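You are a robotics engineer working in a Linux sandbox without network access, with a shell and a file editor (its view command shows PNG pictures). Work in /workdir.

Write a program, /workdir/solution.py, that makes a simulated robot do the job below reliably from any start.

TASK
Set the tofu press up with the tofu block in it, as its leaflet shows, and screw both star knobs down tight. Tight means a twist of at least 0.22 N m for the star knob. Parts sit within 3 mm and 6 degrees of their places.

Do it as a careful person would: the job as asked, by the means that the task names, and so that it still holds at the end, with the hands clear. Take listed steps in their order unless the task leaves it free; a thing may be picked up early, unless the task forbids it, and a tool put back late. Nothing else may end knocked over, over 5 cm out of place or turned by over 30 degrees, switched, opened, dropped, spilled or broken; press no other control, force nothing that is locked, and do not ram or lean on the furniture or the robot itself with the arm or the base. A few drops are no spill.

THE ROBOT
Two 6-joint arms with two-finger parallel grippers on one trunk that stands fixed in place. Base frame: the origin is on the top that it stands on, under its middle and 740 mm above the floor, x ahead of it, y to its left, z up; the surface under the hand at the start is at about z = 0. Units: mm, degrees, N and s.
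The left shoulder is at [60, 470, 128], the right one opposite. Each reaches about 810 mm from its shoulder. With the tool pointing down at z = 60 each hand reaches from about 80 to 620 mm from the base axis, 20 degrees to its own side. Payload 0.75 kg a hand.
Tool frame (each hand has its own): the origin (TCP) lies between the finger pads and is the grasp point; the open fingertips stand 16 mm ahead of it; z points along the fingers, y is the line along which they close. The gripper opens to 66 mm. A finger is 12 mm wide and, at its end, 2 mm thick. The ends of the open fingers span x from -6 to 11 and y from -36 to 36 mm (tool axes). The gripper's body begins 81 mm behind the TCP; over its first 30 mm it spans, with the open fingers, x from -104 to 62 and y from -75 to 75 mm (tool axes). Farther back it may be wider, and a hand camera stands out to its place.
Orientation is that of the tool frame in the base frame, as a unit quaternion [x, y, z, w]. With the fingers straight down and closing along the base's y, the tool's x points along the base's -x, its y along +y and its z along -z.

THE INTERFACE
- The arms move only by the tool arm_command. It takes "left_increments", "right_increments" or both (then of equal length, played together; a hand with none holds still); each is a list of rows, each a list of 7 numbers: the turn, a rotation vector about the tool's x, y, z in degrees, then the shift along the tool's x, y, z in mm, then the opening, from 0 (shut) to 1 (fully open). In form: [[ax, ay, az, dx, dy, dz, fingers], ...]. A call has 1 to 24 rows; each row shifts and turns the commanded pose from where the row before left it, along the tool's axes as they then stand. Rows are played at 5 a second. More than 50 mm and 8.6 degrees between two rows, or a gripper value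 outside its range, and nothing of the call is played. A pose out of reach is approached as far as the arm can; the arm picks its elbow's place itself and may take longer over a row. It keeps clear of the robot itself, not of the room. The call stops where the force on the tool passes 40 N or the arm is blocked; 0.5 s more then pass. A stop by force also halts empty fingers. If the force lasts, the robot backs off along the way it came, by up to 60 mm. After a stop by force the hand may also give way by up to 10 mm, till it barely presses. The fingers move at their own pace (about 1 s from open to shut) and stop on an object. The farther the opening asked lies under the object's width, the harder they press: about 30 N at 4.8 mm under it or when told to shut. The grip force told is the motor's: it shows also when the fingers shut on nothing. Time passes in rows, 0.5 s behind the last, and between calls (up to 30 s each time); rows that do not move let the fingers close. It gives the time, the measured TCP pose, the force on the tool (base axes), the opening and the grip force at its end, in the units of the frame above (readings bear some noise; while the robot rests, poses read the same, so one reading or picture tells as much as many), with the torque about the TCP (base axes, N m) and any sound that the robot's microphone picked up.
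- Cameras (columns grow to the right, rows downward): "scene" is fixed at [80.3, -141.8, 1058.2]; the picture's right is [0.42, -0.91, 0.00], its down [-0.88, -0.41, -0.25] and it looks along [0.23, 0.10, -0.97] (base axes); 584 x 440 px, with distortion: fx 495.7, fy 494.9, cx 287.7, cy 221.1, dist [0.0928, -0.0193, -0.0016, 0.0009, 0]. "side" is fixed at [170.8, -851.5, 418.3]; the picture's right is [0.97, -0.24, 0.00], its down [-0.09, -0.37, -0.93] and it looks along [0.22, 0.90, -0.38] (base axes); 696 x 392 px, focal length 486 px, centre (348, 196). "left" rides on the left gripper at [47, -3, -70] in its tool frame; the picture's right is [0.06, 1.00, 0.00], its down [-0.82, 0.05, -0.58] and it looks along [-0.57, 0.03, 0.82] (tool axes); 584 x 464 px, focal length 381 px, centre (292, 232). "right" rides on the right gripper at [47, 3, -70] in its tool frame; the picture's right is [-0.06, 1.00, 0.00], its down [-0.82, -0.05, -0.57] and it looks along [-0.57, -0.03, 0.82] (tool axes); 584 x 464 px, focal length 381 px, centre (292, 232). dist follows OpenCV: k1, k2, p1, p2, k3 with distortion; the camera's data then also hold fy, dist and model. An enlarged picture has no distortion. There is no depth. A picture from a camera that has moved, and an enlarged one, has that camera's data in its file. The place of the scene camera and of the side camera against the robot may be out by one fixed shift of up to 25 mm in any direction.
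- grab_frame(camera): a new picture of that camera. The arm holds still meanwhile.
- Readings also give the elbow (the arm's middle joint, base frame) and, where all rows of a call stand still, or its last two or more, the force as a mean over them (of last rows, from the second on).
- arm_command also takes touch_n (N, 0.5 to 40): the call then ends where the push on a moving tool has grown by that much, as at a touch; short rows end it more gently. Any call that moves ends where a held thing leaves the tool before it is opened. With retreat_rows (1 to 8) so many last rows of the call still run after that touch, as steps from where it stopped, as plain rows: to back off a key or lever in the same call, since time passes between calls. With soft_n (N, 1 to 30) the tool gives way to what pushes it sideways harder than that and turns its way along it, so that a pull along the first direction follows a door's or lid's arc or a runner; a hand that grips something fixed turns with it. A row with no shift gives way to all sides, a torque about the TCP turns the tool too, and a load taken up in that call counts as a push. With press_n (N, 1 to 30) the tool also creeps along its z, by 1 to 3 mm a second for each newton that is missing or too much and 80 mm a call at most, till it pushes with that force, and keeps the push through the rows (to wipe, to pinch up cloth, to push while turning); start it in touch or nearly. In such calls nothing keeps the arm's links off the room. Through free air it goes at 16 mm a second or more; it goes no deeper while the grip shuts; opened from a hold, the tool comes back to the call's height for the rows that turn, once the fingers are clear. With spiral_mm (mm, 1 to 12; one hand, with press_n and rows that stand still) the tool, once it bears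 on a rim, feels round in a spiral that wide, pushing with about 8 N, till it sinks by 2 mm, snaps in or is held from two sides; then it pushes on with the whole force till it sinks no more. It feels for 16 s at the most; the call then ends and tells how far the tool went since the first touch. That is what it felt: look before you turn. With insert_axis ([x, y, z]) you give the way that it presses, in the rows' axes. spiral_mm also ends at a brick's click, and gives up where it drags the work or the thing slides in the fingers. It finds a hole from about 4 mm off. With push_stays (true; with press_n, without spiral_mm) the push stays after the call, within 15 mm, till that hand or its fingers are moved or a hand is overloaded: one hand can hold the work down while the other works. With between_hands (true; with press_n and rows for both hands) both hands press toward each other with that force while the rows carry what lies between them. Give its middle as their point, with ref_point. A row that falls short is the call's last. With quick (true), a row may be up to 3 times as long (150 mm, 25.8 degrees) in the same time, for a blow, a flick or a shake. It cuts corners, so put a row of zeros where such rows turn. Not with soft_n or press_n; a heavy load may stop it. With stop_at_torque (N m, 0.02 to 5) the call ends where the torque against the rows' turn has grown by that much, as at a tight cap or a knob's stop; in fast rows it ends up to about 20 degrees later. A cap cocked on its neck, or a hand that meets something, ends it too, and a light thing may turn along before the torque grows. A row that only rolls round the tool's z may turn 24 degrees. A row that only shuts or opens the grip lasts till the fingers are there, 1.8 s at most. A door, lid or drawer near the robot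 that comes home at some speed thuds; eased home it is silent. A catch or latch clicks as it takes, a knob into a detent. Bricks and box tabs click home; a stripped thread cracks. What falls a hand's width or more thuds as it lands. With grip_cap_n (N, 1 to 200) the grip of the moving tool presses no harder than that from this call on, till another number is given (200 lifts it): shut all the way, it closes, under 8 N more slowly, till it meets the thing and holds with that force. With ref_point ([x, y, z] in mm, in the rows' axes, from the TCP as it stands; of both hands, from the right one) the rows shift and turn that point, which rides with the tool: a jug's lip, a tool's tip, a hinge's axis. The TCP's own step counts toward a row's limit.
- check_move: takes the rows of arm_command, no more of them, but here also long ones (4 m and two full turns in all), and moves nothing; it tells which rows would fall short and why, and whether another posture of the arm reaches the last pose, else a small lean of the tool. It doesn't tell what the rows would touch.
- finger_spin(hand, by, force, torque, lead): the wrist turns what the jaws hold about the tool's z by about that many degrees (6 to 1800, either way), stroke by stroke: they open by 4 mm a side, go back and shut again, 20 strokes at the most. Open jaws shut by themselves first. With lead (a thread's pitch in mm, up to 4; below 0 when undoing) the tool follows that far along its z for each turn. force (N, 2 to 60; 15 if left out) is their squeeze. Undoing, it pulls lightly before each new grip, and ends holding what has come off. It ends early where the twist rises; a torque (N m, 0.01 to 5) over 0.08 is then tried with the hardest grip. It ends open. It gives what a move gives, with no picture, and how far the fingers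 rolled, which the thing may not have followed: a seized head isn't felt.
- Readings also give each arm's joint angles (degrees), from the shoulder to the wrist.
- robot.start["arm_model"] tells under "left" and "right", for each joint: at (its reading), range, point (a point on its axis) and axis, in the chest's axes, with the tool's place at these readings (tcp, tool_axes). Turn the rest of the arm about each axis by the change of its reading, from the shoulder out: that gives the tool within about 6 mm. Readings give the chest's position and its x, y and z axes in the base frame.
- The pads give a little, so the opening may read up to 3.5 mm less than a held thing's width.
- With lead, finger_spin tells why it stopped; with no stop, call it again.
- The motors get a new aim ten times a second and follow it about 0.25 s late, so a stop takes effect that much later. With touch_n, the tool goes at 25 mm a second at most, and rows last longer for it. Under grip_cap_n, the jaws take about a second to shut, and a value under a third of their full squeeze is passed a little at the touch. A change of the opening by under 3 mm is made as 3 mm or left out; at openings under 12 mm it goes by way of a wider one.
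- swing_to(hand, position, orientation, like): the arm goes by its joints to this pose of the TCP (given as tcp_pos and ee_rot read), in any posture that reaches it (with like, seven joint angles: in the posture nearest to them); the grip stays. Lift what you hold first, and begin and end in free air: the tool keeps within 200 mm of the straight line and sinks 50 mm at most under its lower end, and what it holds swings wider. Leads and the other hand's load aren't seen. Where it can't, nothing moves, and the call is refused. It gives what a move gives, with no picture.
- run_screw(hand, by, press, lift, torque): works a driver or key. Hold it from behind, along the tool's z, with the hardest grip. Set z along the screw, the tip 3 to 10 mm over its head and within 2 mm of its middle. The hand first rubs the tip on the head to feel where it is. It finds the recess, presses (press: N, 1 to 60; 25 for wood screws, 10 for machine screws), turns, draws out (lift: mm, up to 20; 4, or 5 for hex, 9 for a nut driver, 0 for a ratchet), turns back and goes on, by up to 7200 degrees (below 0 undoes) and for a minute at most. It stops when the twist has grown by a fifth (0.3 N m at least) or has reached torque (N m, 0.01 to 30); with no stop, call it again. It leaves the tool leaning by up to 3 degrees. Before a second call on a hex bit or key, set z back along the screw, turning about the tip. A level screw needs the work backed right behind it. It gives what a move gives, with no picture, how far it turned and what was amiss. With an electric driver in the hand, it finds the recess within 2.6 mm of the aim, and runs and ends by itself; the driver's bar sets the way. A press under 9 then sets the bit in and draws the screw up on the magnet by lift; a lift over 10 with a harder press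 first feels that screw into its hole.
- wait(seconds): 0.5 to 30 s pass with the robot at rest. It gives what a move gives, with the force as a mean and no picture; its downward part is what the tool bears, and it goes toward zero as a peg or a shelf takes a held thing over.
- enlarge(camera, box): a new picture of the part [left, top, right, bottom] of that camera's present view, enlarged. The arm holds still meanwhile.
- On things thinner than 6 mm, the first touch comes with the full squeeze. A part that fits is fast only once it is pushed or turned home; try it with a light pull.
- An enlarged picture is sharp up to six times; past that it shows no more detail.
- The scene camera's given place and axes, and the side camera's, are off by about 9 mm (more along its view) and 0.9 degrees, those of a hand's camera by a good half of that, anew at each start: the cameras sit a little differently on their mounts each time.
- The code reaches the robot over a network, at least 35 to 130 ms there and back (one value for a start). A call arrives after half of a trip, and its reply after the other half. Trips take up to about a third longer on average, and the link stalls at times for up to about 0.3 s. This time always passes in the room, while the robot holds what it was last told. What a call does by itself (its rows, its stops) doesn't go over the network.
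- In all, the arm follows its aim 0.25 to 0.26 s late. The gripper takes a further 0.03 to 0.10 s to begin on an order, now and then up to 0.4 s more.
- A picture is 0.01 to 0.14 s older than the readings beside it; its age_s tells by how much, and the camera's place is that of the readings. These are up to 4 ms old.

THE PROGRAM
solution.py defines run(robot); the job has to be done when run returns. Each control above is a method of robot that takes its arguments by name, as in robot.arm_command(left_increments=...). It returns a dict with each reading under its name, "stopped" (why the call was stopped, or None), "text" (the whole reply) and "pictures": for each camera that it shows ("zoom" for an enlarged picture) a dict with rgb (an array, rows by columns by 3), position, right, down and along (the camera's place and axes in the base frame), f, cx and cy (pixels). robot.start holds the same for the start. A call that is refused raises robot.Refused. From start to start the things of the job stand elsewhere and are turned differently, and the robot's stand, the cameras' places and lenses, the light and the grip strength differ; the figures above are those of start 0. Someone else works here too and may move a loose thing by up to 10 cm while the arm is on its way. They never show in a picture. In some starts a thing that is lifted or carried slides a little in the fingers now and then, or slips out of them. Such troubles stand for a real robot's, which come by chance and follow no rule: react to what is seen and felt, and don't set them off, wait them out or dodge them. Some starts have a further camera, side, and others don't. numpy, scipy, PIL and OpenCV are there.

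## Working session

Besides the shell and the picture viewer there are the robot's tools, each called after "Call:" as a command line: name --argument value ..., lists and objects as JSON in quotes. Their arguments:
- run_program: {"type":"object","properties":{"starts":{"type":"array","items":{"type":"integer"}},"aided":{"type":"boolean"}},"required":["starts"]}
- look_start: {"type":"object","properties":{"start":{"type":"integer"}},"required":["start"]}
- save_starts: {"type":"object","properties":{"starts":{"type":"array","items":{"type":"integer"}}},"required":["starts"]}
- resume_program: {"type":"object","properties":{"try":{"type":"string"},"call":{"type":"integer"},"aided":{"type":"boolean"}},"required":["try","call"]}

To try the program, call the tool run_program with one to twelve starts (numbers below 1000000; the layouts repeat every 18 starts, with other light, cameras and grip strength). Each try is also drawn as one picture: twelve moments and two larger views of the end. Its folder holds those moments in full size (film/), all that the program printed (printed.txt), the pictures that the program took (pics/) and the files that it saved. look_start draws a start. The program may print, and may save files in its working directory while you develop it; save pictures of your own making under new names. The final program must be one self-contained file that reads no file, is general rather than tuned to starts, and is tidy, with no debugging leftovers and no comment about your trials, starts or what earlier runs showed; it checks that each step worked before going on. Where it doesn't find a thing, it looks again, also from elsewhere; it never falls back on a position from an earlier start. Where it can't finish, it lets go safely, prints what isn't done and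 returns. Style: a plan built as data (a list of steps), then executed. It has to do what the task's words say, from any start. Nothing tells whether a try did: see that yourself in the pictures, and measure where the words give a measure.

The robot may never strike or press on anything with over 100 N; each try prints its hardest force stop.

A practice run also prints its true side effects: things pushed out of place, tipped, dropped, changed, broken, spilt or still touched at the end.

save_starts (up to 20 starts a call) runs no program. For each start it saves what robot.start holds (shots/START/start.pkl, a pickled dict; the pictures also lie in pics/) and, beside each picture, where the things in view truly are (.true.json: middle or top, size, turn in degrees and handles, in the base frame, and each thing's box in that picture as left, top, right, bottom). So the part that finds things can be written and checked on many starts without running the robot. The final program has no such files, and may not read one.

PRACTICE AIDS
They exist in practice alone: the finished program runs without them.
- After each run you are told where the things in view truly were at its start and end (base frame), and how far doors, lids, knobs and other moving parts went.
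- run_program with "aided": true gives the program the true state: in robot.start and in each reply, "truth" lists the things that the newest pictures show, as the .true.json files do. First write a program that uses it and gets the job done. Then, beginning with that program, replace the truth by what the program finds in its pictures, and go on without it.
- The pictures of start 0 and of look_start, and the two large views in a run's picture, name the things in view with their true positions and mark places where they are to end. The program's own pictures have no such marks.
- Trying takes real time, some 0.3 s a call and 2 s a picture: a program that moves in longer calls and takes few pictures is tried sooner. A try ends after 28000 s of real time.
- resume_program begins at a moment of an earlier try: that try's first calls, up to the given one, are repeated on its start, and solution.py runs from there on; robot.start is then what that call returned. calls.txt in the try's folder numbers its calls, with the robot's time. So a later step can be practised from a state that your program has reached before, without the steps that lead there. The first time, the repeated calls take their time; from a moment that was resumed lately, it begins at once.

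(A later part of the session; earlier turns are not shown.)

```bash
cd /workdir && cat src/e_belief.py src/f_rig.py
```

```text
# ---------------------------------------------------------------- what is known, and how surely

class Belief:
    """One Kalman filter over the errors of the arms, the cameras and the parts, six numbers to a block."""

    SIZE = 6 * 21

    def __init__(self):
        self.cov, self.correctors = np.zeros((self.SIZE, self.SIZE)), []

    def claim(self, correct, cov):
        block = slice(6 * len(self.correctors), 6 * len(self.correctors) + 6)
        self.correctors.append(correct)
        self.cov[block, block] = cov
        return block

    def loosen(self, block, cov, keep=1.0):
        self.cov[block] *= keep
        self.cov[:, block] *= keep
        self.cov[block, block] += cov

    def update(self, jacobian, fit):
        gain = self.cov @ jacobian.T @ np.linalg.inv(fit.prior)
        change = gain @ step_between(fit.expected, fit.pose)
        self.cov += np.diag((0.04 * change) ** 2) - gain @ (fit.prior - fit.cov) @ gain.T
        self.cov = (self.cov + self.cov.T) / 2
        for correct, step in zip(self.correctors, change.reshape(-1, 6)):
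            correct(step)


class Node:
    """A part or a camera whose pose is estimated. It rides on its parent, where it has one."""

    def __init__(self, belief, local, cov, parent=None, shape=None):
        self.belief, self.local, self.parent, self.shape = belief, local, parent, shape
        self.block = belief.claim(self.correct, cov)

    @property
    def pose(self):
        return self.local if self.parent is None else self.parent.pose @ self.local

    def correct(self, step):
        self.local = moved(self.local, step)

    def parent_axes(self):
        return np.eye(6) if self.parent is None else np.kron(np.eye(2), self.parent.pose[:3, :3])

    def jacobian(self, at):
        """How the errors turn this node and shift the point of it that lies at the given place."""
        out = np.zeros((6, Belief.SIZE)) if self.parent is None else self.parent.jacobian(at)
        out[:, self.block] += lever(at - self.pose[:3, 3]) @ self.parent_axes()
        return out

    def put(self, pose, cov, parent=None):
        """Forgets what was known and starts from this pose; cov is given in world axes."""
        self.parent = parent
        self.local = pose if parent is None else inverse(parent.pose) @ pose
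        self.belief.loosen(self.block, self.parent_axes().T @ cov @ self.parent_axes(), keep=0)

    def loosen(self, cov):
        self.belief.loosen(self.block, self.parent_axes().T @ cov @ self.parent_axes())

    def fit(self, views, others=(), near=None):
        """Matches the shape to views that one camera took from one place."""
        eye, pose = views[0].eye, self.pose
        jacobian = self.jacobian(pose[:3, 3]) - eye.jacobian(pose[:3, 3])
        seen = np.vstack([Outline(view, self, others, 20).points for view in views])
        middle = seen.mean(0) if len(seen) else pose[:3, 3]
        sight = middle - eye.pose[:3, 3]
        noise = spread(0.12, 0.12, 0.08, 0.08)
        noise[3:, 3:] += np.outer(sight, sight) * 0.003 ** 2
        carry = lever(pose[:3, 3] - middle)
        prior = jacobian @ self.belief.cov @ jacobian.T + carry @ noise @ carry.T
        fit = Fit(self.shape, pose, prior, views, others, near=near)
        fit.accept = lambda: self.belief.update(jacobian, fit)
        return fit


class Part(Node):
    """One of the things of the job; found says whether its pose is known at all."""

    def __init__(self, belief, kind):
        super().__init__(belief, np.eye(4), np.zeros((6, 6)), shape=kind.shape)
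        self.kind, self.name, self.found = kind, kind.name, False

    def outline_points(self):
        return apply(self.pose, self.shape.cloud)


class Posture:
    """Where an arm's joints lie when its tool has a given pose."""

    UPPER, FORE, HAND = 305.8, 300.0, 200.0

    def __init__(self, shoulder, tool):
        self.shoulder, self.tool = shoulder, tool
        along = tool[:3, 2]
        self.wrist = tool[:3, 3] - self.HAND * along
        line = self.wrist - shoulder
        self.span, self.bearing = norm(line), float(np.arctan2(line[1], line[0]))
        sideways = heading(self.bearing + np.pi / 2)
        part = (self.UPPER ** 2 - self.FORE ** 2 + self.span ** 2) / (2 * self.span)
        rise = np.sqrt(max(self.UPPER ** 2 - part ** 2, 0))
        self.elbow = shoulder + (part * line + rise * np.cross(line, sideways)) / self.span
        fore = unit(self.wrist - self.elbow)
        hinge = unit(np.cross(fore, along))
        hinge = hinge if hinge @ sideways >= 0 else -hinge
        self.twist = float(np.arctan2(np.cross(sideways, hinge) @ fore, sideways @ hinge))
        self.pitch = float(np.arctan2(np.cross(fore, along) @ hinge, fore @ along))
        self.roll = float(np.arctan2(np.cross(hinge, tool[:3, 1]) @ along, hinge @ tool[:3, 1]))
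        self.axes = np.array([Z, sideways, sideways, fore, hinge, along])
        self.points = np.array([shoulder, shoulder, self.elbow, self.wrist, self.wrist, self.wrist])

    def bent(self, angles):
        """The tool's pose with each joint turned by so much more."""
        pose = self.tool
        for vector, point in zip((self.axes * angles[:, None])[::-1], self.points[::-1]):
            pose = turned_about(pose, vector, point)
        return pose

    def jacobian(self, at):
        return np.vstack([self.axes.T, np.cross(self.axes, at - self.points).T])

    def strain(self):
        """Under 1 where the joints have room to spare; grows toward their limits."""
        outward = (self.wrist - self.shoulder) @ heading(self.bearing)
        return max((self.span - 520) / 76, (260 - self.span) / 90, (170 - outward) / 90, abs(self.roll) / (165 * DEG),
                   abs(self.twist) / (80 * DEG), abs(self.pitch - 69 * DEG) / (52 * DEG), abs(self.bearing) / (135 * DEG))

    def links(self):
        """Points along the arm's links."""
        along = np.linspace(0, 1, 7)[:, None]
        return np.vstack([self.shoulder + along * (self.elbow - self.shoulder), self.elbow + along * (self.wrist - self.elbow),
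                          self.wrist + along[:5] * (self.tool[:3, 3] - self.wrist)])


class Arm:
    """An arm whose joints truly stand off their readings, by a fixed offset and a slack that changes as it moves."""

    OFFSET = np.diag(np.square([1.3, 1.0, 2.5, 2.5, 2.5, 2.5]) * DEG ** 2)
    SLACK = np.diag(np.square([0.07, 0.07, 0.1, 0.15, 0.2, 0.15]) * DEG ** 2)

    def __init__(self, belief, name, start):
        self.belief, self.name = belief, name
        self.side = 1 if name == "left" else -1
        self.shoulder = np.array(start["chest position"], float) + start["arm_model"][name]["point"][1]
        self.offset, self.slack, self.read = np.zeros(6), np.zeros(6), None
        self.offset_block = belief.claim(lambda step: self.correct(step, 0), self.OFFSET)
        self.slack_block = belief.claim(lambda step: self.correct(0, step), self.SLACK)
        self.take_in(start)
        mount = inverse(self.read) @ camera_pose(start["pictures"][name])
        self.camera = Node(belief, mount, spread(0.45, 0.45, 4.5, 4.5), self)
        picture = start["pictures"][name]
        self.optics = (float(picture["f"]), np.array([picture["cx"], picture["cy"]]), 2 * np.array([picture["cx"], picture["cy"]]))
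        self.fingers = Node(belief, np.eye(4), spread(0.3, 0.3, 0.5, 0.5), self, finger_outline(FULL_GAP))
        self.opening, self.held, self.grip, self.held_gap = FULL_GAP, None, None, 0.0

    def correct(self, offset, slack):
        self.offset, self.slack = self.offset + offset, self.slack + slack
        self.pose = Posture(self.shoulder, self.read).bent(self.offset + self.slack)
        self.posture = Posture(self.shoulder, self.pose)

    def jacobian(self, at):
        out = np.zeros((6, Belief.SIZE))
        out[:, self.offset_block] = out[:, self.slack_block] = self.posture.jacobian(at)
        return out

    def take_in(self, reply):
        read = frame(Rotation.from_quat(reply[self.name + "_ee_rot"]).as_matrix(), reply[self.name + "_tcp_pos"])
        step = np.zeros(6) if self.read is None else step_between(self.read, read)
        keep = np.exp(-norm(step[3:]) / 350 - norm(step[:3]) / (80 * DEG))
        self.belief.loosen(self.slack_block, (1 - keep ** 2) * self.SLACK, keep)
        self.read, self.gap = read, float(reply[self.name + "_finger_gap"])
        self.force = np.array(reply[self.name + "_contact_force"], float)
        self.twist = float(np.array(reply[self.name + "_ft_torque"]) @ read[:3, 2])
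        self.correct(0, (keep - 1) * self.slack)

    def release(self):
        """Ends the hold, and gives the part that was held."""
        part, self.held = self.held, None
        part.put(part.pose, spread(0.7, 1.5, 1.5, 1.0))
        part.shape = part.kind.shape
        return part

    def reading_for(self, pose):
        """What the tool reads when it truly has this pose."""
        return Posture(self.shoulder, pose).bent(-self.offset - self.slack)


# ---------------------------------------------------------------- moving and looking

WALL_BEHIND_LEAFLET = 205.0
BEARING = 9.0  # N upward on the tool: clearly more than the joints' friction shows


class Setback(Exception):
    """A step did not work out and may be tried again."""


class Rig:
    """The robot with its two arms and its cameras, and the things that stand in their way."""

    def __init__(self, robot):
        self.robot, self.belief = robot, Belief()
        self.arms = [Arm(self.belief, name, robot.start) for name in ("left", "right")]
        self.scene = Node(self.belief, camera_pose(robot.start["pictures"]["scene"]), spread(1.0, 1.0, 12, 14))
        self.inventory = [Part(self.belief, kind) for kind in INVENTORY]
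        self.leaflet, self.base, self.board = self.inventory[:3]
        self.fixtures = [Body(column_shape((108, 50), (84, 110)), np.eye(4)),
                         Body(column_shape((56, 700)), frame(turn(-Y * 17 * DEG), Z * 100))]
        self.fixtures += [Body(column_shape((216, 14), (135, 90)), flat(*arm.shoulder[:2])) for arm in self.arms]

    @property
    def parts(self):
        return [part for part in self.inventory if part.found and (self.base.found or part.parent is not self.base)]

    def other(self, arm):
        return self.arms[arm is self.arms[0]]

    def call(self, control, **arguments):
        try:
            reply = getattr(self.robot, control)(**arguments)
        except self.robot.Refused as refusal:
            raise Setback("the robot refused a move: " + str(refusal)) from refusal
        for arm in self.arms:
            arm.take_in(reply)
        return reply

    def play(self, arm, rows, **options):
        for first in range(0, len(rows), 24):
            reply = self.call("arm_command", **{arm.name + "_increments": rows[first:first + 24]}, **options)
            if arm.held and (arm.gap < max(0.8, arm.held_gap - 4) or "left the tool" in (reply["stopped"] or "")):
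                self.note("  LOST", arm.held.name, arm.pose[:3, 3], arm.gap, reply["stopped"], reply.get("sound"))
                part = arm.release()
                part.found = False
                raise Setback("the " + part.name + " slipped out of the fingers")
            if reply["stopped"]:
                break
        return reply

    def row(self, arm, start=np.eye(4), end=np.eye(4)):
        step = inverse(start) @ end
        return [*map(float, turn_of(step[:3, :3]) / DEG), *map(float, step[:3, 3]), arm.opening / FULL_GAP]

    def follow(self, arm, poses, stride=35.0, **options):
        """Moves the tool through true poses, in rows of at most stride mm."""
        rows, last = [], arm.read
        for goal in map(arm.reading_for, poses):
            start, step = last, step_between(last, goal)
            count = int(max(norm(step[3:]) / stride, norm(step[:3]) / (8 * DEG))) + 1
            for k in range(1, count + 1):
                now = moved(start, step * k / count)
                rows.append(self.row(arm, last, now))
                last = now
        return self.play(arm, rows, **options)

    def settle(self, arm, goal, within=1.0, rounds=8):
        """Works off what sag and friction leave between the tool and its goal, unless the tool bears on something."""
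        for gain in [1.0] + [0.7] * (rounds - 1):
            step = step_between(arm.pose, goal)
            if arm.force[2] > BEARING or (norm(step[3:5]) < within and abs(step[5]) < within + 1
                                          and norm(step[:3]) < (0.3 + 0.4 * within) * DEG):
                break
            self.follow(arm, [moved(arm.pose, gain * step)], stride=10)

    def set_fingers(self, arm, gap, **options):
        arm.opening = float(np.clip(gap, 0, FULL_GAP))
        return self.play(arm, [self.row(arm)] * 3, **options)

    # ---- looking

    def view(self, camera, box=None):
        """A picture from the scene camera or from an arm's, whole or of a part of it."""
        name, eye = ("scene", camera) if camera is self.scene else (camera.name, camera.camera)
        if box is None:
            return View(self.robot.grab_frame(camera=name)["pictures"][name], eye)
        return View(self.robot.enlarge(camera=name, box=box)["pictures"]["zoom"], eye)

    def close_up(self, camera, whole, points, margin=25):
        """An enlarged picture of the points, or the whole one where that gains little."""
        pixels = whole.project(points)
        pixels = pixels[whole.inside(pixels, -30)]
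        if not len(pixels):
            return whole
        low, high = (pixels.min(0) - margin).clip(0), np.minimum(pixels.max(0) + margin, whole.size)
        share = max(((high - low) / whole.size).max(), 0.2)
        if share > 0.75:
            return whole
        size = np.round(share * whole.size)
        corner = ((low + high - size) / 2).clip(0, whole.size - size)
        return self.view(camera, [int(v) for v in (*corner, *(corner + size))])

    def screens(self, part, eye):
        """Everything that may hide the part from this camera."""
        hands = [Body(finger_shape(round(arm.gap), 1.5) if eye is arm.camera else hand_shape(round(arm.gap)), arm.pose)
                 for arm in self.arms]
        return hands + [Body(p.shape, p.pose) for p in self.parts if p is not part]

    def shows(self, part, view):
        """Whether enough of the part should be in the view to measure it."""
        return len(Outline(view, part, self.screens(part, view.eye))) >= 25

    def observe(self, part, view, least=0.55, near=None):
        """Matches the part to the view and, where it agrees well enough, learns from it."""
        fit = part.fit([view], self.screens(part, view.eye), near)
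        good = fit.share >= least and fit.count >= 15 and fit.surprise < 40
        self.trace(part, view, fit, good)
        if good:
            fit.accept()
        return good

    def doubt(self, part, eye):
        """How many mm the part may be off, as the camera sees it."""
        at = part.pose[:3, 3]
        jacobian = (part.jacobian(at) - eye.jacobian(at))[3:]
        return float(np.sqrt(np.trace(jacobian @ self.belief.cov @ jacobian.T)))

    def look(self, camera, part, whole=None, least=0.55):
        """Measures the part in an enlarged picture; where its place is uncertain, in the whole picture first."""
        whole = whole or self.view(camera)
        doubt = self.doubt(part, whole.eye)
        if doubt > 7 and not self.observe(part, whole, least):
            return False
        return self.observe(part, self.close_up(camera, whole, part.outline_points(), 12 + 5 * min(doubt, 7)), least)

    def viewpoint(self, arm, target, facing, elevation, distance):
        """The tool pose from which the hand's camera sees the target a little beyond the fingertips."""
        rot = pointing_down(facing, 66 * DEG - elevation)
        eye = target - distance * (np.cos(elevation) * heading(facing) - np.sin(elevation) * Z)
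        return frame(rot, eye - rot @ arm.camera.local[:3, 3])

    # ---- keeping clear

    def room(self, arm, pose, gap=None, ignore=(), load=None, alone=False):
        """How far the arm, and a load given in the tool frame, keep from everything with the tool at this pose."""
        hand = Body(hand_shape(round(arm.opening if gap is None else gap)), pose)
        links = Posture(arm.shoulder, pose).links()
        movers = [hand] if load is None else [hand, Body(load.shape, pose @ load.pose)]
        least = min(30.0, apply(pose, hand.shape.cloud[hand.shape.cloud[:, 2] < 0])[:, 2].min())
        for thing in self.parts + self.fixtures:
            if thing is not arm.held and thing not in ignore:
                body = Body(thing.shape, thing.pose)
                least = min(least, *(clearance(mover, body) for mover in movers),
                            body.shape.distance(apply(inverse(body.pose), links[5:14]), 75) - 45)
        if self.leaflet.found:
            least = min(least, WALL_BEHIND_LEAFLET - apply(inverse(self.leaflet.pose) @ pose, hand.shape.cloud)[:, 0].max())
        if alone:
            return least
        other = self.other(arm)
        apart = np.linalg.norm(links[:, None] - other.posture.links(), axis=2).min()
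        return min(least, apart - 110, clearance(hand, Body(hand_shape(round(other.gap)), other.pose), 45) - 15)

    def within_reach(self, arm, pose):
        """The pose, with the fingers leaning outward as far as is needed to reach it."""
        for _ in range(30):
            posture = Posture(arm.shoulder, pose)
            if posture.span < 592 and posture.pitch < 116 * DEG:
                break
            pose = turned_about(pose, -posture.axes[1] * 2 * DEG, pose[:3, 3])
        return pose

    def sweep(self, arm, start, end, curved):
        """Poses from start to end along which the wrist rolls evenly, so that it stays off its stops."""
        first, last = Posture(arm.shoulder, start), Posture(arm.shoulder, end)
        a, b = start[:3, 3] - arm.shoulder, end[:3, 3] - arm.shoulder
        count = int(max(norm(b - a) / 30, abs(last.roll - first.roll) / (14 * DEG),
                        norm(end[:3, 2] - start[:3, 2]) / (7 * DEG))) + 1
        poses = []
        for share in np.arange(1, count) / count:
            point = a + share * (b - a)
            if curved:
                point[:2] = unit(point[:2]) * (norm(a[:2]) + share * (norm(b[:2]) - norm(a[:2])))
            along = unit(start[:3, 2] + share * (end[:3, 2] - start[:3, 2]))
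            across = unit(np.cross(along, start[:3, 0]))
            pose = self.within_reach(arm, frame(np.column_stack([np.cross(across, along), across, along]), arm.shoulder + point))
            roll = first.roll + share * (last.roll - first.roll)
            poses.append(pose @ frame(turn(Z * (roll - Posture(arm.shoulder, pose).roll))))
        return poses + [end]

    def route(self, arm, goal):
        """The lowest way up, across and down to the goal that keeps clear of everything."""
        start, load = arm.pose, arm.held and Body(arm.held.shape, arm.held.local)
        margin = min(22.0, *(self.room(arm, pose, load=load) - 2 for pose in (start, goal)))
        floor, best = max(start[2, 3], goal[2, 3]), (-np.inf, None)
        for height, curved in itertools.product((0, 130, 170, 205, 240, 290, 340), (False, True)):
            if 0 < height < floor + 10:
                continue
            corners = [start, *(self.within_reach(arm, shifted(p, Z * (height - p[2, 3]))) for p in (start, goal) if height), goal]
            poses = [p for a, b in zip(corners, corners[1:]) for p in self.sweep(arm, a, b, curved)]
            spare = np.inf
            for pose in poses[:-1]:
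                away = min(norm(pose[:2, 3] - end[:2, 3]) for end in (start, goal))
                spare = min(spare, self.room(arm, pose, load=load) - min(22.0, margin + 0.4 * away),
                            100 * (1.08 - Posture(arm.shoulder, pose).strain()))
                if spare < best[0]:
                    break
            if spare >= 0:
                return poses
            best = max(best, (spare, poses), key=lambda entry: entry[0])
        if best[0] < -14:
            self.note("NOWAY", best[0], start[:3, 3], goal[:3, 3], [(round(self.room(arm, p, load=load)), round(Posture(arm.shoulder, p).strain(), 2)) for p in best[1]])
            raise Setback("there is no clear way for the " + arm.name + " arm")
        return best[1]

    def travel(self, arm, goal, within=3.0):
        reply = self.follow(arm, self.route(arm, goal), stride=22.0 if arm.held else 40.0)
        if reply["stopped"]:
            raise Setback("the " + arm.name + " arm was stopped: " + reply["stopped"])
        self.settle(arm, goal, within)

    def rise(self, arm, height):
        self.follow(arm, [self.within_reach(arm, shifted(arm.pose, Z * height * k / 3)) for k in (1, 2, 3)], stride=10)

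    def park(self, arm):
        pose = frame(pointing_down(arm.side * 16 * DEG), arm.shoulder + (170, arm.side * 50, 172))
        if norm(arm.pose[:3, 3] - pose[:3, 3]) > 40:
            self.travel(arm, pose, within=25)

    def viewpoints(self, arm, target, facing, swings, elevations, distances, room=20):
        """The poses, out of those tried, from which the arm can freely look at the target."""
        for swing, elevation, distance in itertools.product(swings, elevations, distances):
            pose = self.viewpoint(arm, target, facing + swing * DEG, elevation * DEG, distance)
            if Posture(arm.shoulder, pose).strain() < 1 and self.room(arm, pose, FULL_GAP) > room:
                yield pose

    def vantage(self, arm, parts, target):
        """The pose from which the arm's camera would best measure all of these parts, if there is one."""
        options = []
        for pose in self.viewpoints(arm, target, bearing(arm.shoulder, target), range(-100, 101, 25), (22, 36, 50), (270, 340), 26):
            lens = Lens(Body(None, pose @ arm.camera.local), *arm.optics)
            hands = [Body(finger_shape(round(FULL_GAP), 1.5), pose), Body(hand_shape(round(self.other(arm).gap)), self.other(arm).pose)]
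            blur = sum(Outline(lens, part, hands + [p for p in self.parts if p is not part], 12).blur(90) for part in parts)
            options.append((blur + 0.3 * max(0, Posture(arm.shoulder, pose).strain()) ** 4, pose))
        return cheapest(options, (0, None))[1]
```

```bash
cd /workdir && cat src/g_survey.py src/h_handler.py
```

```text
# ---------------------------------------------------------------- finding the parts

class Surveyor(Rig):
    def wake(self):
        """Finds each hand's camera by its fingertips, takes the arms out of sight, and learns where everything is."""
        for arm in self.arms:
            self.follow(arm, [self.within_reach(arm, shifted(arm.pose, Z * max(5.0, 270 - arm.pose[2, 3])))])
        for arm in self.arms:
            self.park(arm)
            for _ in range(3):
                fit = arm.fingers.fit([self.view(arm)])
                if fit.share > 0.7:
                    fit.accept()
                    break
                self.follow(arm, [arm.pose @ frame(turn(Z * 50 * DEG))])
        self.survey()
        if not self.base.found:
            raise Setback("the base is nowhere to be seen")
        for arm in self.arms:
            self.calibrate(arm)

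    def calibrate(self, arm):
        """Learns the arm's errors from views of the base from several sides."""
        target, seen = self.base.pose[:3, 3] + Z * 30, 0
        for swing, elevation in ((0, 60), (75, 68), (-75, 68), (0, 38), (0, 80), (40, 50), (-40, 50), (120, 75), (-120, 75)):
            poses = self.viewpoints(arm, target, bearing(arm.shoulder, target), [swing], [elevation], (350, 310, 400), 28)
            for pose in itertools.islice(poses, seen < 5):
                self.travel(arm, pose, within=12)
                seen += self.look(arm, self.base)
        self.park(arm)
        if seen < 2:
            raise Setback("the " + arm.name + " hand does not see the base")

    def missing(self):
        return [part for part in self.inventory if not part.found]

    def survey(self, from_above=True):
        """Looks for all that is missing: from above, and then from the hands."""
        if from_above:
            self.find(self.scene)
        for (x, y), arm in itertools.product(((300, 250), (130, 140), (380, 40), (480, 300), (110, 290), (300, 460)), self.arms):
            if not self.missing():
                break
            target = np.array([x, arm.side * y, 0.0])
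            poses = self.viewpoints(arm, target, bearing(arm.shoulder, target), (0, 40, -40, 80, -80), (70, 82, 58), (400, 350))
            for pose in itertools.islice(poses, 1):
                self.travel(arm, pose, within=15)
                self.find(arm)
                self.park(arm)

    def review(self, parts):
        """Looks from above whether these parts still lie where they did, and finds those that do not."""
        whole = self.view(self.scene)
        for part in parts:
            part.loosen(spread(0, 0.5, 1.5, 0))
        unseen = {part: part.pose for part in parts if not self.look(self.scene, part, whole, least=0.5)}
        for part in unseen:
            part.found = False
        self.find(self.scene)
        for part, pose in unseen.items():
            if not part.found:
                part.put(pose, spread(0.5, 3, 5, 1))
                part.found = True
        self.survey(from_above=False)

    def find(self, camera):
        whole = self.view(camera)
        tiles = functools.cache(lambda: self.tiles(camera, whole))
        for kind in {id(part.kind): part.kind for part in self.missing()}.values():
            views = tiles() if kind.round else [whole]
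            found = sorted((s for view in views for s in sightings(view, *kind.sign, count=10 if kind.round else 20)),
                           key=lambda sighting: -sighting[0])
            tried = []
            for score, pose in found:
                wanted = [part for part in self.missing() if part.kind is kind]
                if not wanted or score < 0.25 or len(tried) == (8 if kind.round else 3):
                    break
                if not self.taken(pose[:3, 3], whole.eye) and all(norm(pose[:3, 3] - p) > 12 for p in tried):
                    tried.append(pose[:3, 3])
                    self.note("  candidate", kind.name, round(score, 2), pose[:2, 3], round(yaw_of(pose) / DEG))
                    self.verify(camera, whole, wanted[0], pose)

    def tiles(self, camera, whole):
        """Enlarged pictures that together cover the camera's view."""
        count = 3 if camera is self.scene else 2
        size = np.round(whole.size * 1.15 / count)
        corners = itertools.product(*(np.linspace(0, room, count) for room in whole.size - size))
        return [self.view(camera, [int(v) for v in (*corner, *(corner + size))]) for corner in corners]

    def taken(self, point, eye):
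        """Whether what shows at this point of the table belongs to something already known."""
        for thing in self.parts + self.fixtures:
            back = inverse(thing.pose)
            low, high = thing.shape.bounds
            local = apply(back, point)
            if np.all((local[:2] > low[:2] - 4) & (local[:2] < high[:2] + 4)):
                return True
            if thing in self.parts and hidden(local[None], apply(back, eye.pose[:3, 3]), thing.shape.solids)[0]:
                return True
        return False

    def verify(self, camera, whole, part, pose):
        """Takes a sighting for the part if the part's whole shape matches an enlarged picture of it."""
        kind = part.kind
        pose = flat(*pose[:2, 3], yaw_of(pose), kind.foot)
        if kind is BASE and self.base.pose[:3, 0] @ pose[:3, 0] < 0:
            pose = pose @ flat(0, 0, np.pi)
        view = self.close_up(camera, whole, apply(pose, kind.shape.cloud), 14)
        for angle in (0, 24, 48) if kind is KNOB else (0,):
            part.put(pose @ flat(0, 0, angle * DEG), spread(2, 10, 40, 25) if kind is LEAFLET else spread(0.05, 10, 40, 0.5 + kind.foot / 2))
            near = spread(0.3, 8 if kind is KNOB else 2, 2 if kind.round else 4, 1.5)
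            part.found = True
            part.found = self.observe(part, view, 0.4 if kind is LEAFLET else 0.6, near)
            if part.found:
                part.loosen(spread(0, 0.5, 2, 0))
                return


# ---------------------------------------------------------------- taking and carrying parts

Hold = namedtuple("Hold", "cost arm grip local")
NO_HOLD = Hold(np.inf, None, None, None)
LIFT = 40.0
NO_CAP, GENTLE_CAPS = 200, (6.0, 6.6, 7.2, 7.8, 8.4)  # N; the gripper's friction takes about 2 N of it


def tool_in_part(grip, lean):
    """Pose of the tool in the part's frame; the lower corner of a leaning fingertip stays at the grip's height."""
    rot = pointing_down(grip.facing, lean)
    dip = max(-7.6 * rot[2, 0], 3.5 * rot[2, 0])
    return frame(rot, grip.tip + Z * dip - rot @ [0.5, 0, FINGERTIP] + heading(grip.facing) * 4 * np.tan(lean))


class Handler(Surveyor):
    # ---- choosing how to hold a part

    def effort(self, arm, poses):
        """What it costs the arm to take these poses; infinite beyond its joints' reach."""
        postures = [Posture(arm.shoulder, pose) for pose in poses]
        strain = max(posture.strain() for posture in postures)
        return np.inf if strain > 1 else 2 * max(strain, 0) ** 4 + 0.15 * postures[0].roll ** 2

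    def crowding(self, arm, poses, gap, part):
        room = min(self.room(arm, pose, gap, [part], alone=True) for pose in poses)
        return np.inf if room < 1.5 else 3 * max(0.0, 1 - room / 16) ** 2

    def best_landing(self, arm, part, grip, local, seat, rise):
        """The best of the ways in which a part held like this can stand on the seat, as (cost, pose of the part)."""
        options = []
        for angle in range(0, 360, 15) if part.kind.round else (0, 180):
            turned = seat @ flat(0, 0, angle * DEG)
            poses = [shifted(turned @ local, Z * height) for height in (8 if part.kind is COLLAR else 0, rise)]
            options.append((self.effort(arm, poses), turned, poses))
        best = (np.inf, None)
        for effort, turned, poses in sorted(options, key=lambda option: option[0]):
            if effort < best[0]:
                best = cheapest([best, (effort + self.crowding(arm, poses, grip.width + 8, part), turned)])
        return best

    def best_hold(self, part, seat, rise, arms=None, pose=None):
        """The cheapest way to take the part from where it is, or from the given pose, and to put it on the seat."""
        pose, options = part.pose if pose is None else pose, []
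        for arm, grip, lean in itertools.product(arms or self.arms, part.kind.grips, range(-30, 37, 6)):
            local = tool_in_part(grip, lean * DEG)
            poses = [pose @ local, shifted(pose @ local, Z * LIFT)]
            cost = grip.cost + (abs(lean) / 16) ** 1.5 * (1 if lean > 0 else 1.3) + self.effort(arm, poses)
            options.append((cost, arm, grip, lean, local, poses))
        best, landed = NO_HOLD, {}
        for cost, arm, grip, lean, local, poses in sorted(options, key=lambda option: option[0]):
            if cost >= best.cost:
                break
            key = (arm, lean, part.kind.round or id(grip))
            if key not in landed:
                landed[key] = self.best_landing(arm, part, grip, local, seat, rise)[0]
            cost += landed[key]
            if cost < best.cost:
                cost += self.crowding(arm, poses, min(FULL_GAP, grip.width + part.kind.spare), part)
            best = cheapest([best, Hold(cost, arm, grip, local)])
        return best

    def free_spots(self, part):
        """Poses on the table at which the part would stand well clear of everything else."""
        others = [Body(thing.shape, thing.pose) for thing in self.parts + self.fixtures if thing is not part]
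        yaws = [0] if part.kind.round else range(0, 180, 45)
        spots = [flat(x, y, yaw * DEG) for x in range(110, 500, 30) for y in range(-300, 280, 30) for yaw in yaws]
        spots = [spot for spot in spots if not self.taken(spot[:3, 3], self.scene)]
        return (spot for spot in sorted(spots, key=lambda s: max(norm(s[:2, 3] - a.shoulder[:2]) for a in self.arms))
                if all(clearance(Body(part.shape, spot), other, 30) >= 30 for other in others))

    def best_relay(self, part, seat, rise, worth):
        """A free spot to which one hand can bring the part for a better hold, as (hold for bringing it, spot)."""
        best = (worth, NO_HOLD, None)
        for spot in itertools.islice(self.free_spots(part), 14):
            cost = self.best_hold(part, seat, rise, pose=spot).cost
            if cost < best[0]:
                first = self.best_hold(part, spot, LIFT)
                best = cheapest([best, (cost + 0.4 * first.cost, first, spot)])
        return best[1:]

    # ---- taking a part

    def inspect(self, arm, part, facing):
        """Looks at the part from some way off, and from another side where the first look fails."""
        target, size = apply(part.pose, Z * part.kind.height / 2), norm(np.subtract(*part.shape.bounds))
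        for swings in ((0, 40, -40), (90, -90, 135, -135, 180)):
            poses = self.viewpoints(arm, target, facing, swings, (62, 48, 78, 36), (200 + 0.6 * size, 280 + 0.6 * size))
            for pose in itertools.islice(poses, 1):
                self.travel(arm, pose, within=12)
                if self.look(arm, part):
                    return True
        return False

    def steer(self, arm, goal, heights):
        """Comes straight down by stages, so that each one works off the error of the last."""
        for height in heights:
            reply = self.follow(arm, [shifted(goal(), Z * height)], stride=7)
            if reply["stopped"] or (height > 5 and arm.force[2] > BEARING + 6):
                raise Setback("the " + arm.name + " hand met something on its way down")

    def play_in_grip(self, arm, slide):
        """How far the held part may have moved between the pads, as a covariance; slide is in mm and degrees."""
        carry = lever(arm.held.pose[:3, 3] - arm.pose[:3, 3]) @ np.kron(np.eye(2), arm.pose[:3, :3])
        sizes = np.array([0.3 * DEG, DEG, 0.3 * DEG, 1, 0.15, 1]) * slide
        return carry @ np.diag(sizes ** 2) @ carry.T

    def shut_on(self, arm, part, grip):
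        """Shuts the fingers and, where they meet the part's width, lets the part ride on the hand."""
        soft = part.kind is TOFU
        for cap in GENTLE_CAPS if soft else [NO_CAP]:
            self.set_fingers(arm, 0, grip_cap_n=cap)
            if not soft or np.mean([self.play(arm, [self.row(arm)] * rows)[arm.name + "_grip_force"] for rows in (3, 1)]) > 5.1:
                break
        self.note("  grip", part.name, arm.gap, cap, (inverse(arm.pose) @ part.pose)[:3, 3], arm.force)
        if not max(0.8, grip.width - (15 if soft else 5)) < arm.gap < grip.width + 2.5:
            self.leave(arm, grip.width + part.kind.spare)
            raise Setback("the fingers missed the " + part.name)
        arm.held, arm.grip, arm.held_gap = part, grip, arm.gap
        if soft:
            part.shape = tofu_shape(arm.gap + 0.3)

    def take(self, part, hold):
        arm, kind = hold.arm, part.kind

        def goal():
            return part.pose @ hold.local

        above = kind.height - hold.grip.tip[2]
        self.travel(arm, shifted(goal(), Z * (above + 25)))
        part.loosen(spread(0, 0.5, 1.0, 0))
        if not self.look(arm, part):
            raise Setback("the " + part.name + " is not where it was")
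        self.set_fingers(arm, hold.grip.width + kind.spare)
        self.settle(arm, shifted(goal(), Z * (above + 8)), within=1.5, rounds=4)
        self.steer(arm, goal, [height for height in (22, 14, 8, 4, 1) if height < above + 4])
        self.settle(arm, goal(), within=1.0, rounds=6)
        self.shut_on(arm, part, hold.grip)
        local = inverse(arm.pose) @ part.pose
        local[1, 3] = inverse(hold.local)[1, 3]
        part.put(arm.pose @ local, spread(1.5, 8 if kind is KNOB else 1.5, 1.0, 1.0), arm)
        self.rise(arm, LIFT)
        self.clear_press(arm)
        self.check_load(arm)

    def clear_press(self, arm):
        """Draws the hand straight up until it and its load are over the rods, where they are at the press."""
        for _ in range(12):
            points = arm.held.outline_points() if arm.held else apply(arm.pose, [(0, 0, FINGERTIP)])
            local = apply(inverse(self.base.pose), points)
            inside = np.all(np.abs(local[:, :2]) < (112, 70), axis=1)
            if not inside.any() or local[:, 2].min() > ROD_TOP + 8:
                break
            self.rise(arm, 15)

    def check_load(self, arm, wholes=None):
        """Measures how the part now sits in the fingers; wholes gives a picture for each camera that is to look."""
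        part = arm.held
        views = [self.close_up(camera, whole, part.outline_points(), 45)
                 for camera, whole in (wholes or {arm: self.view(arm)}).items()]
        for slide, enough in ((1.2, all), (6, any)):
            part.loosen(self.play_in_grip(arm, slide))
            if enough([self.observe(part, view, near=self.play_in_grip(arm, slide + 4)) for view in views]):
                self.note("  load", (inverse(arm.pose) @ part.pose)[:3, 3], round(tilt_of(part.pose) / DEG, 1), arm.gap)
                return
        raise Setback("the " + part.name + " has shifted in the fingers")

    def fetch(self, parts, seat, rise):
        """Gets one of the parts into a hand that can put it on the seat, by way of the table if need be."""
        for _ in range(3):
            _, hold, part = cheapest((hold.cost, hold, part) for part in parts for hold in [self.best_hold(part, seat, rise)])
            goal = (seat, rise)
            if hold.cost > (3.5 if part.kind.round else 5.5):
                for each in sorted(parts, key=lambda each: norm(each.pose[:3, 3] - seat[:3, 3])):
                    first, spot = self.best_relay(each, seat, rise, hold.cost - 1.0)
                    if first.arm:
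                        hold, part, goal = first, each, (spot, LIFT)
                        break
            if not hold.arm:
                break
            self.park(self.other(hold.arm))
            if not self.inspect(hold.arm, part, yaw_of(part.pose) + hold.grip.facing):
                part.found = False
                raise Setback("the " + part.name + " is not where it was")
            hold = self.best_hold(part, *goal, arms=[hold.arm])
            if hold.arm:
                self.note("hold", part.name, hold.arm.name, round(hold.cost, 2), hold.grip.tip, hold.grip.facing / DEG, "lean", round(-np.arcsin(hold.local[2, 0]) / DEG), "" if goal[0] is seat else ("relay", goal[0][:2, 3]))
                self.take(part, hold)
                if goal[0] is seat:
                    return hold.arm
                self.put_down(hold.arm, goal[0])
        raise Setback("no hand can take the " + parts[0].name + " to its place")

    # ---- setting a part down

    def bring(self, arm, seat, rise):
        """Carries the held part over its seat; gives a function for the tool pose that would seat it."""
        part = arm.held
        _, turned = self.best_landing(arm, part, arm.grip, inverse(part.local), seat(), rise)
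        if turned is None:
            raise Setback("the " + part.name + " sits awkwardly in the fingers")
        twist, closing = inverse(seat()) @ turned, (turned @ inverse(part.local))[:3, 1]

        def goal():
            pose = seat() @ twist @ inverse(part.local)
            if part.kind.round:
                pose = turned_about(pose, Z * np.cross(pose[:3, 1], closing)[2], seat()[:3, 3])
            return pose

        self.travel(arm, shifted(goal(), Z * rise))
        return goal

    def lower(self, arm, goal, depth, give=3.0):
        """Lets the tool down in small steps to this height over the goal, or until the held part bears."""
        lag = 0.0
        while lag < 11 and arm.force[2] < BEARING:
            step = step_between(arm.pose, goal())
            if -step[5] < depth + 0.5 or (-step[5] < 1.2 and lag > give):
                break
            sideways = step[3:5] * max(0.0, 1 - 0.6 / (norm(step[3:5]) + 1e-6))
            before = arm.pose[2, 3]
            self.follow(arm, [moved(arm.pose, np.r_[0.5 * step[:3], sideways, -2.0])], stride=2)
            lag = max(0.0, lag + 2 - (before - arm.pose[2, 3]))
            self.note("  down", arm.pose[:3, 3] - goal()[:3, 3], arm.force, round(lag, 1))

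    def touch_down(self, arm, goal, depth=-2.0):
        self.settle(arm, shifted(goal(), Z * 3), within=1.0, rounds=6)
        self.lower(arm, goal, depth)

    def leave(self, arm, gap):
        """Opens the fingers a little, draws the hand up, and then opens them fully."""
        if arm.held:
            arm.release()
        self.set_fingers(arm, gap)
        self.rise(arm, 45)
        self.set_fingers(arm, FULL_GAP, grip_cap_n=NO_CAP)

    def put_down(self, arm, spot):
        part, goal = arm.held, self.bring(arm, lambda: spot, LIFT)
        self.check_load(arm)
        self.steer(arm, goal, (20, 9, 4))
        self.touch_down(arm, goal)
        self.leave(arm, arm.grip.width + 12)
        part.put(flat(*part.pose[:2, 3], yaw_of(part.pose), spot[2, 3]), spread(0.3, 3, 4, 0.5))

    def unload(self, arm):
        """Sets whatever the hand holds down on a free spot, by feel."""
        part = arm.held
        _, spot = cheapest((self.best_landing(arm, part, arm.grip, inverse(part.local), spot, LIFT)[0], spot)
                           for spot in itertools.islice(Handler.free_spots(self, part), 40))
        goal = self.bring(arm, lambda: spot, LIFT)
        self.steer(arm, goal, [22])
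        self.lower(arm, goal, -2)
        self.leave(arm, arm.grip.width + 12)
        part.loosen(spread(1, 5, 6, 3))
```

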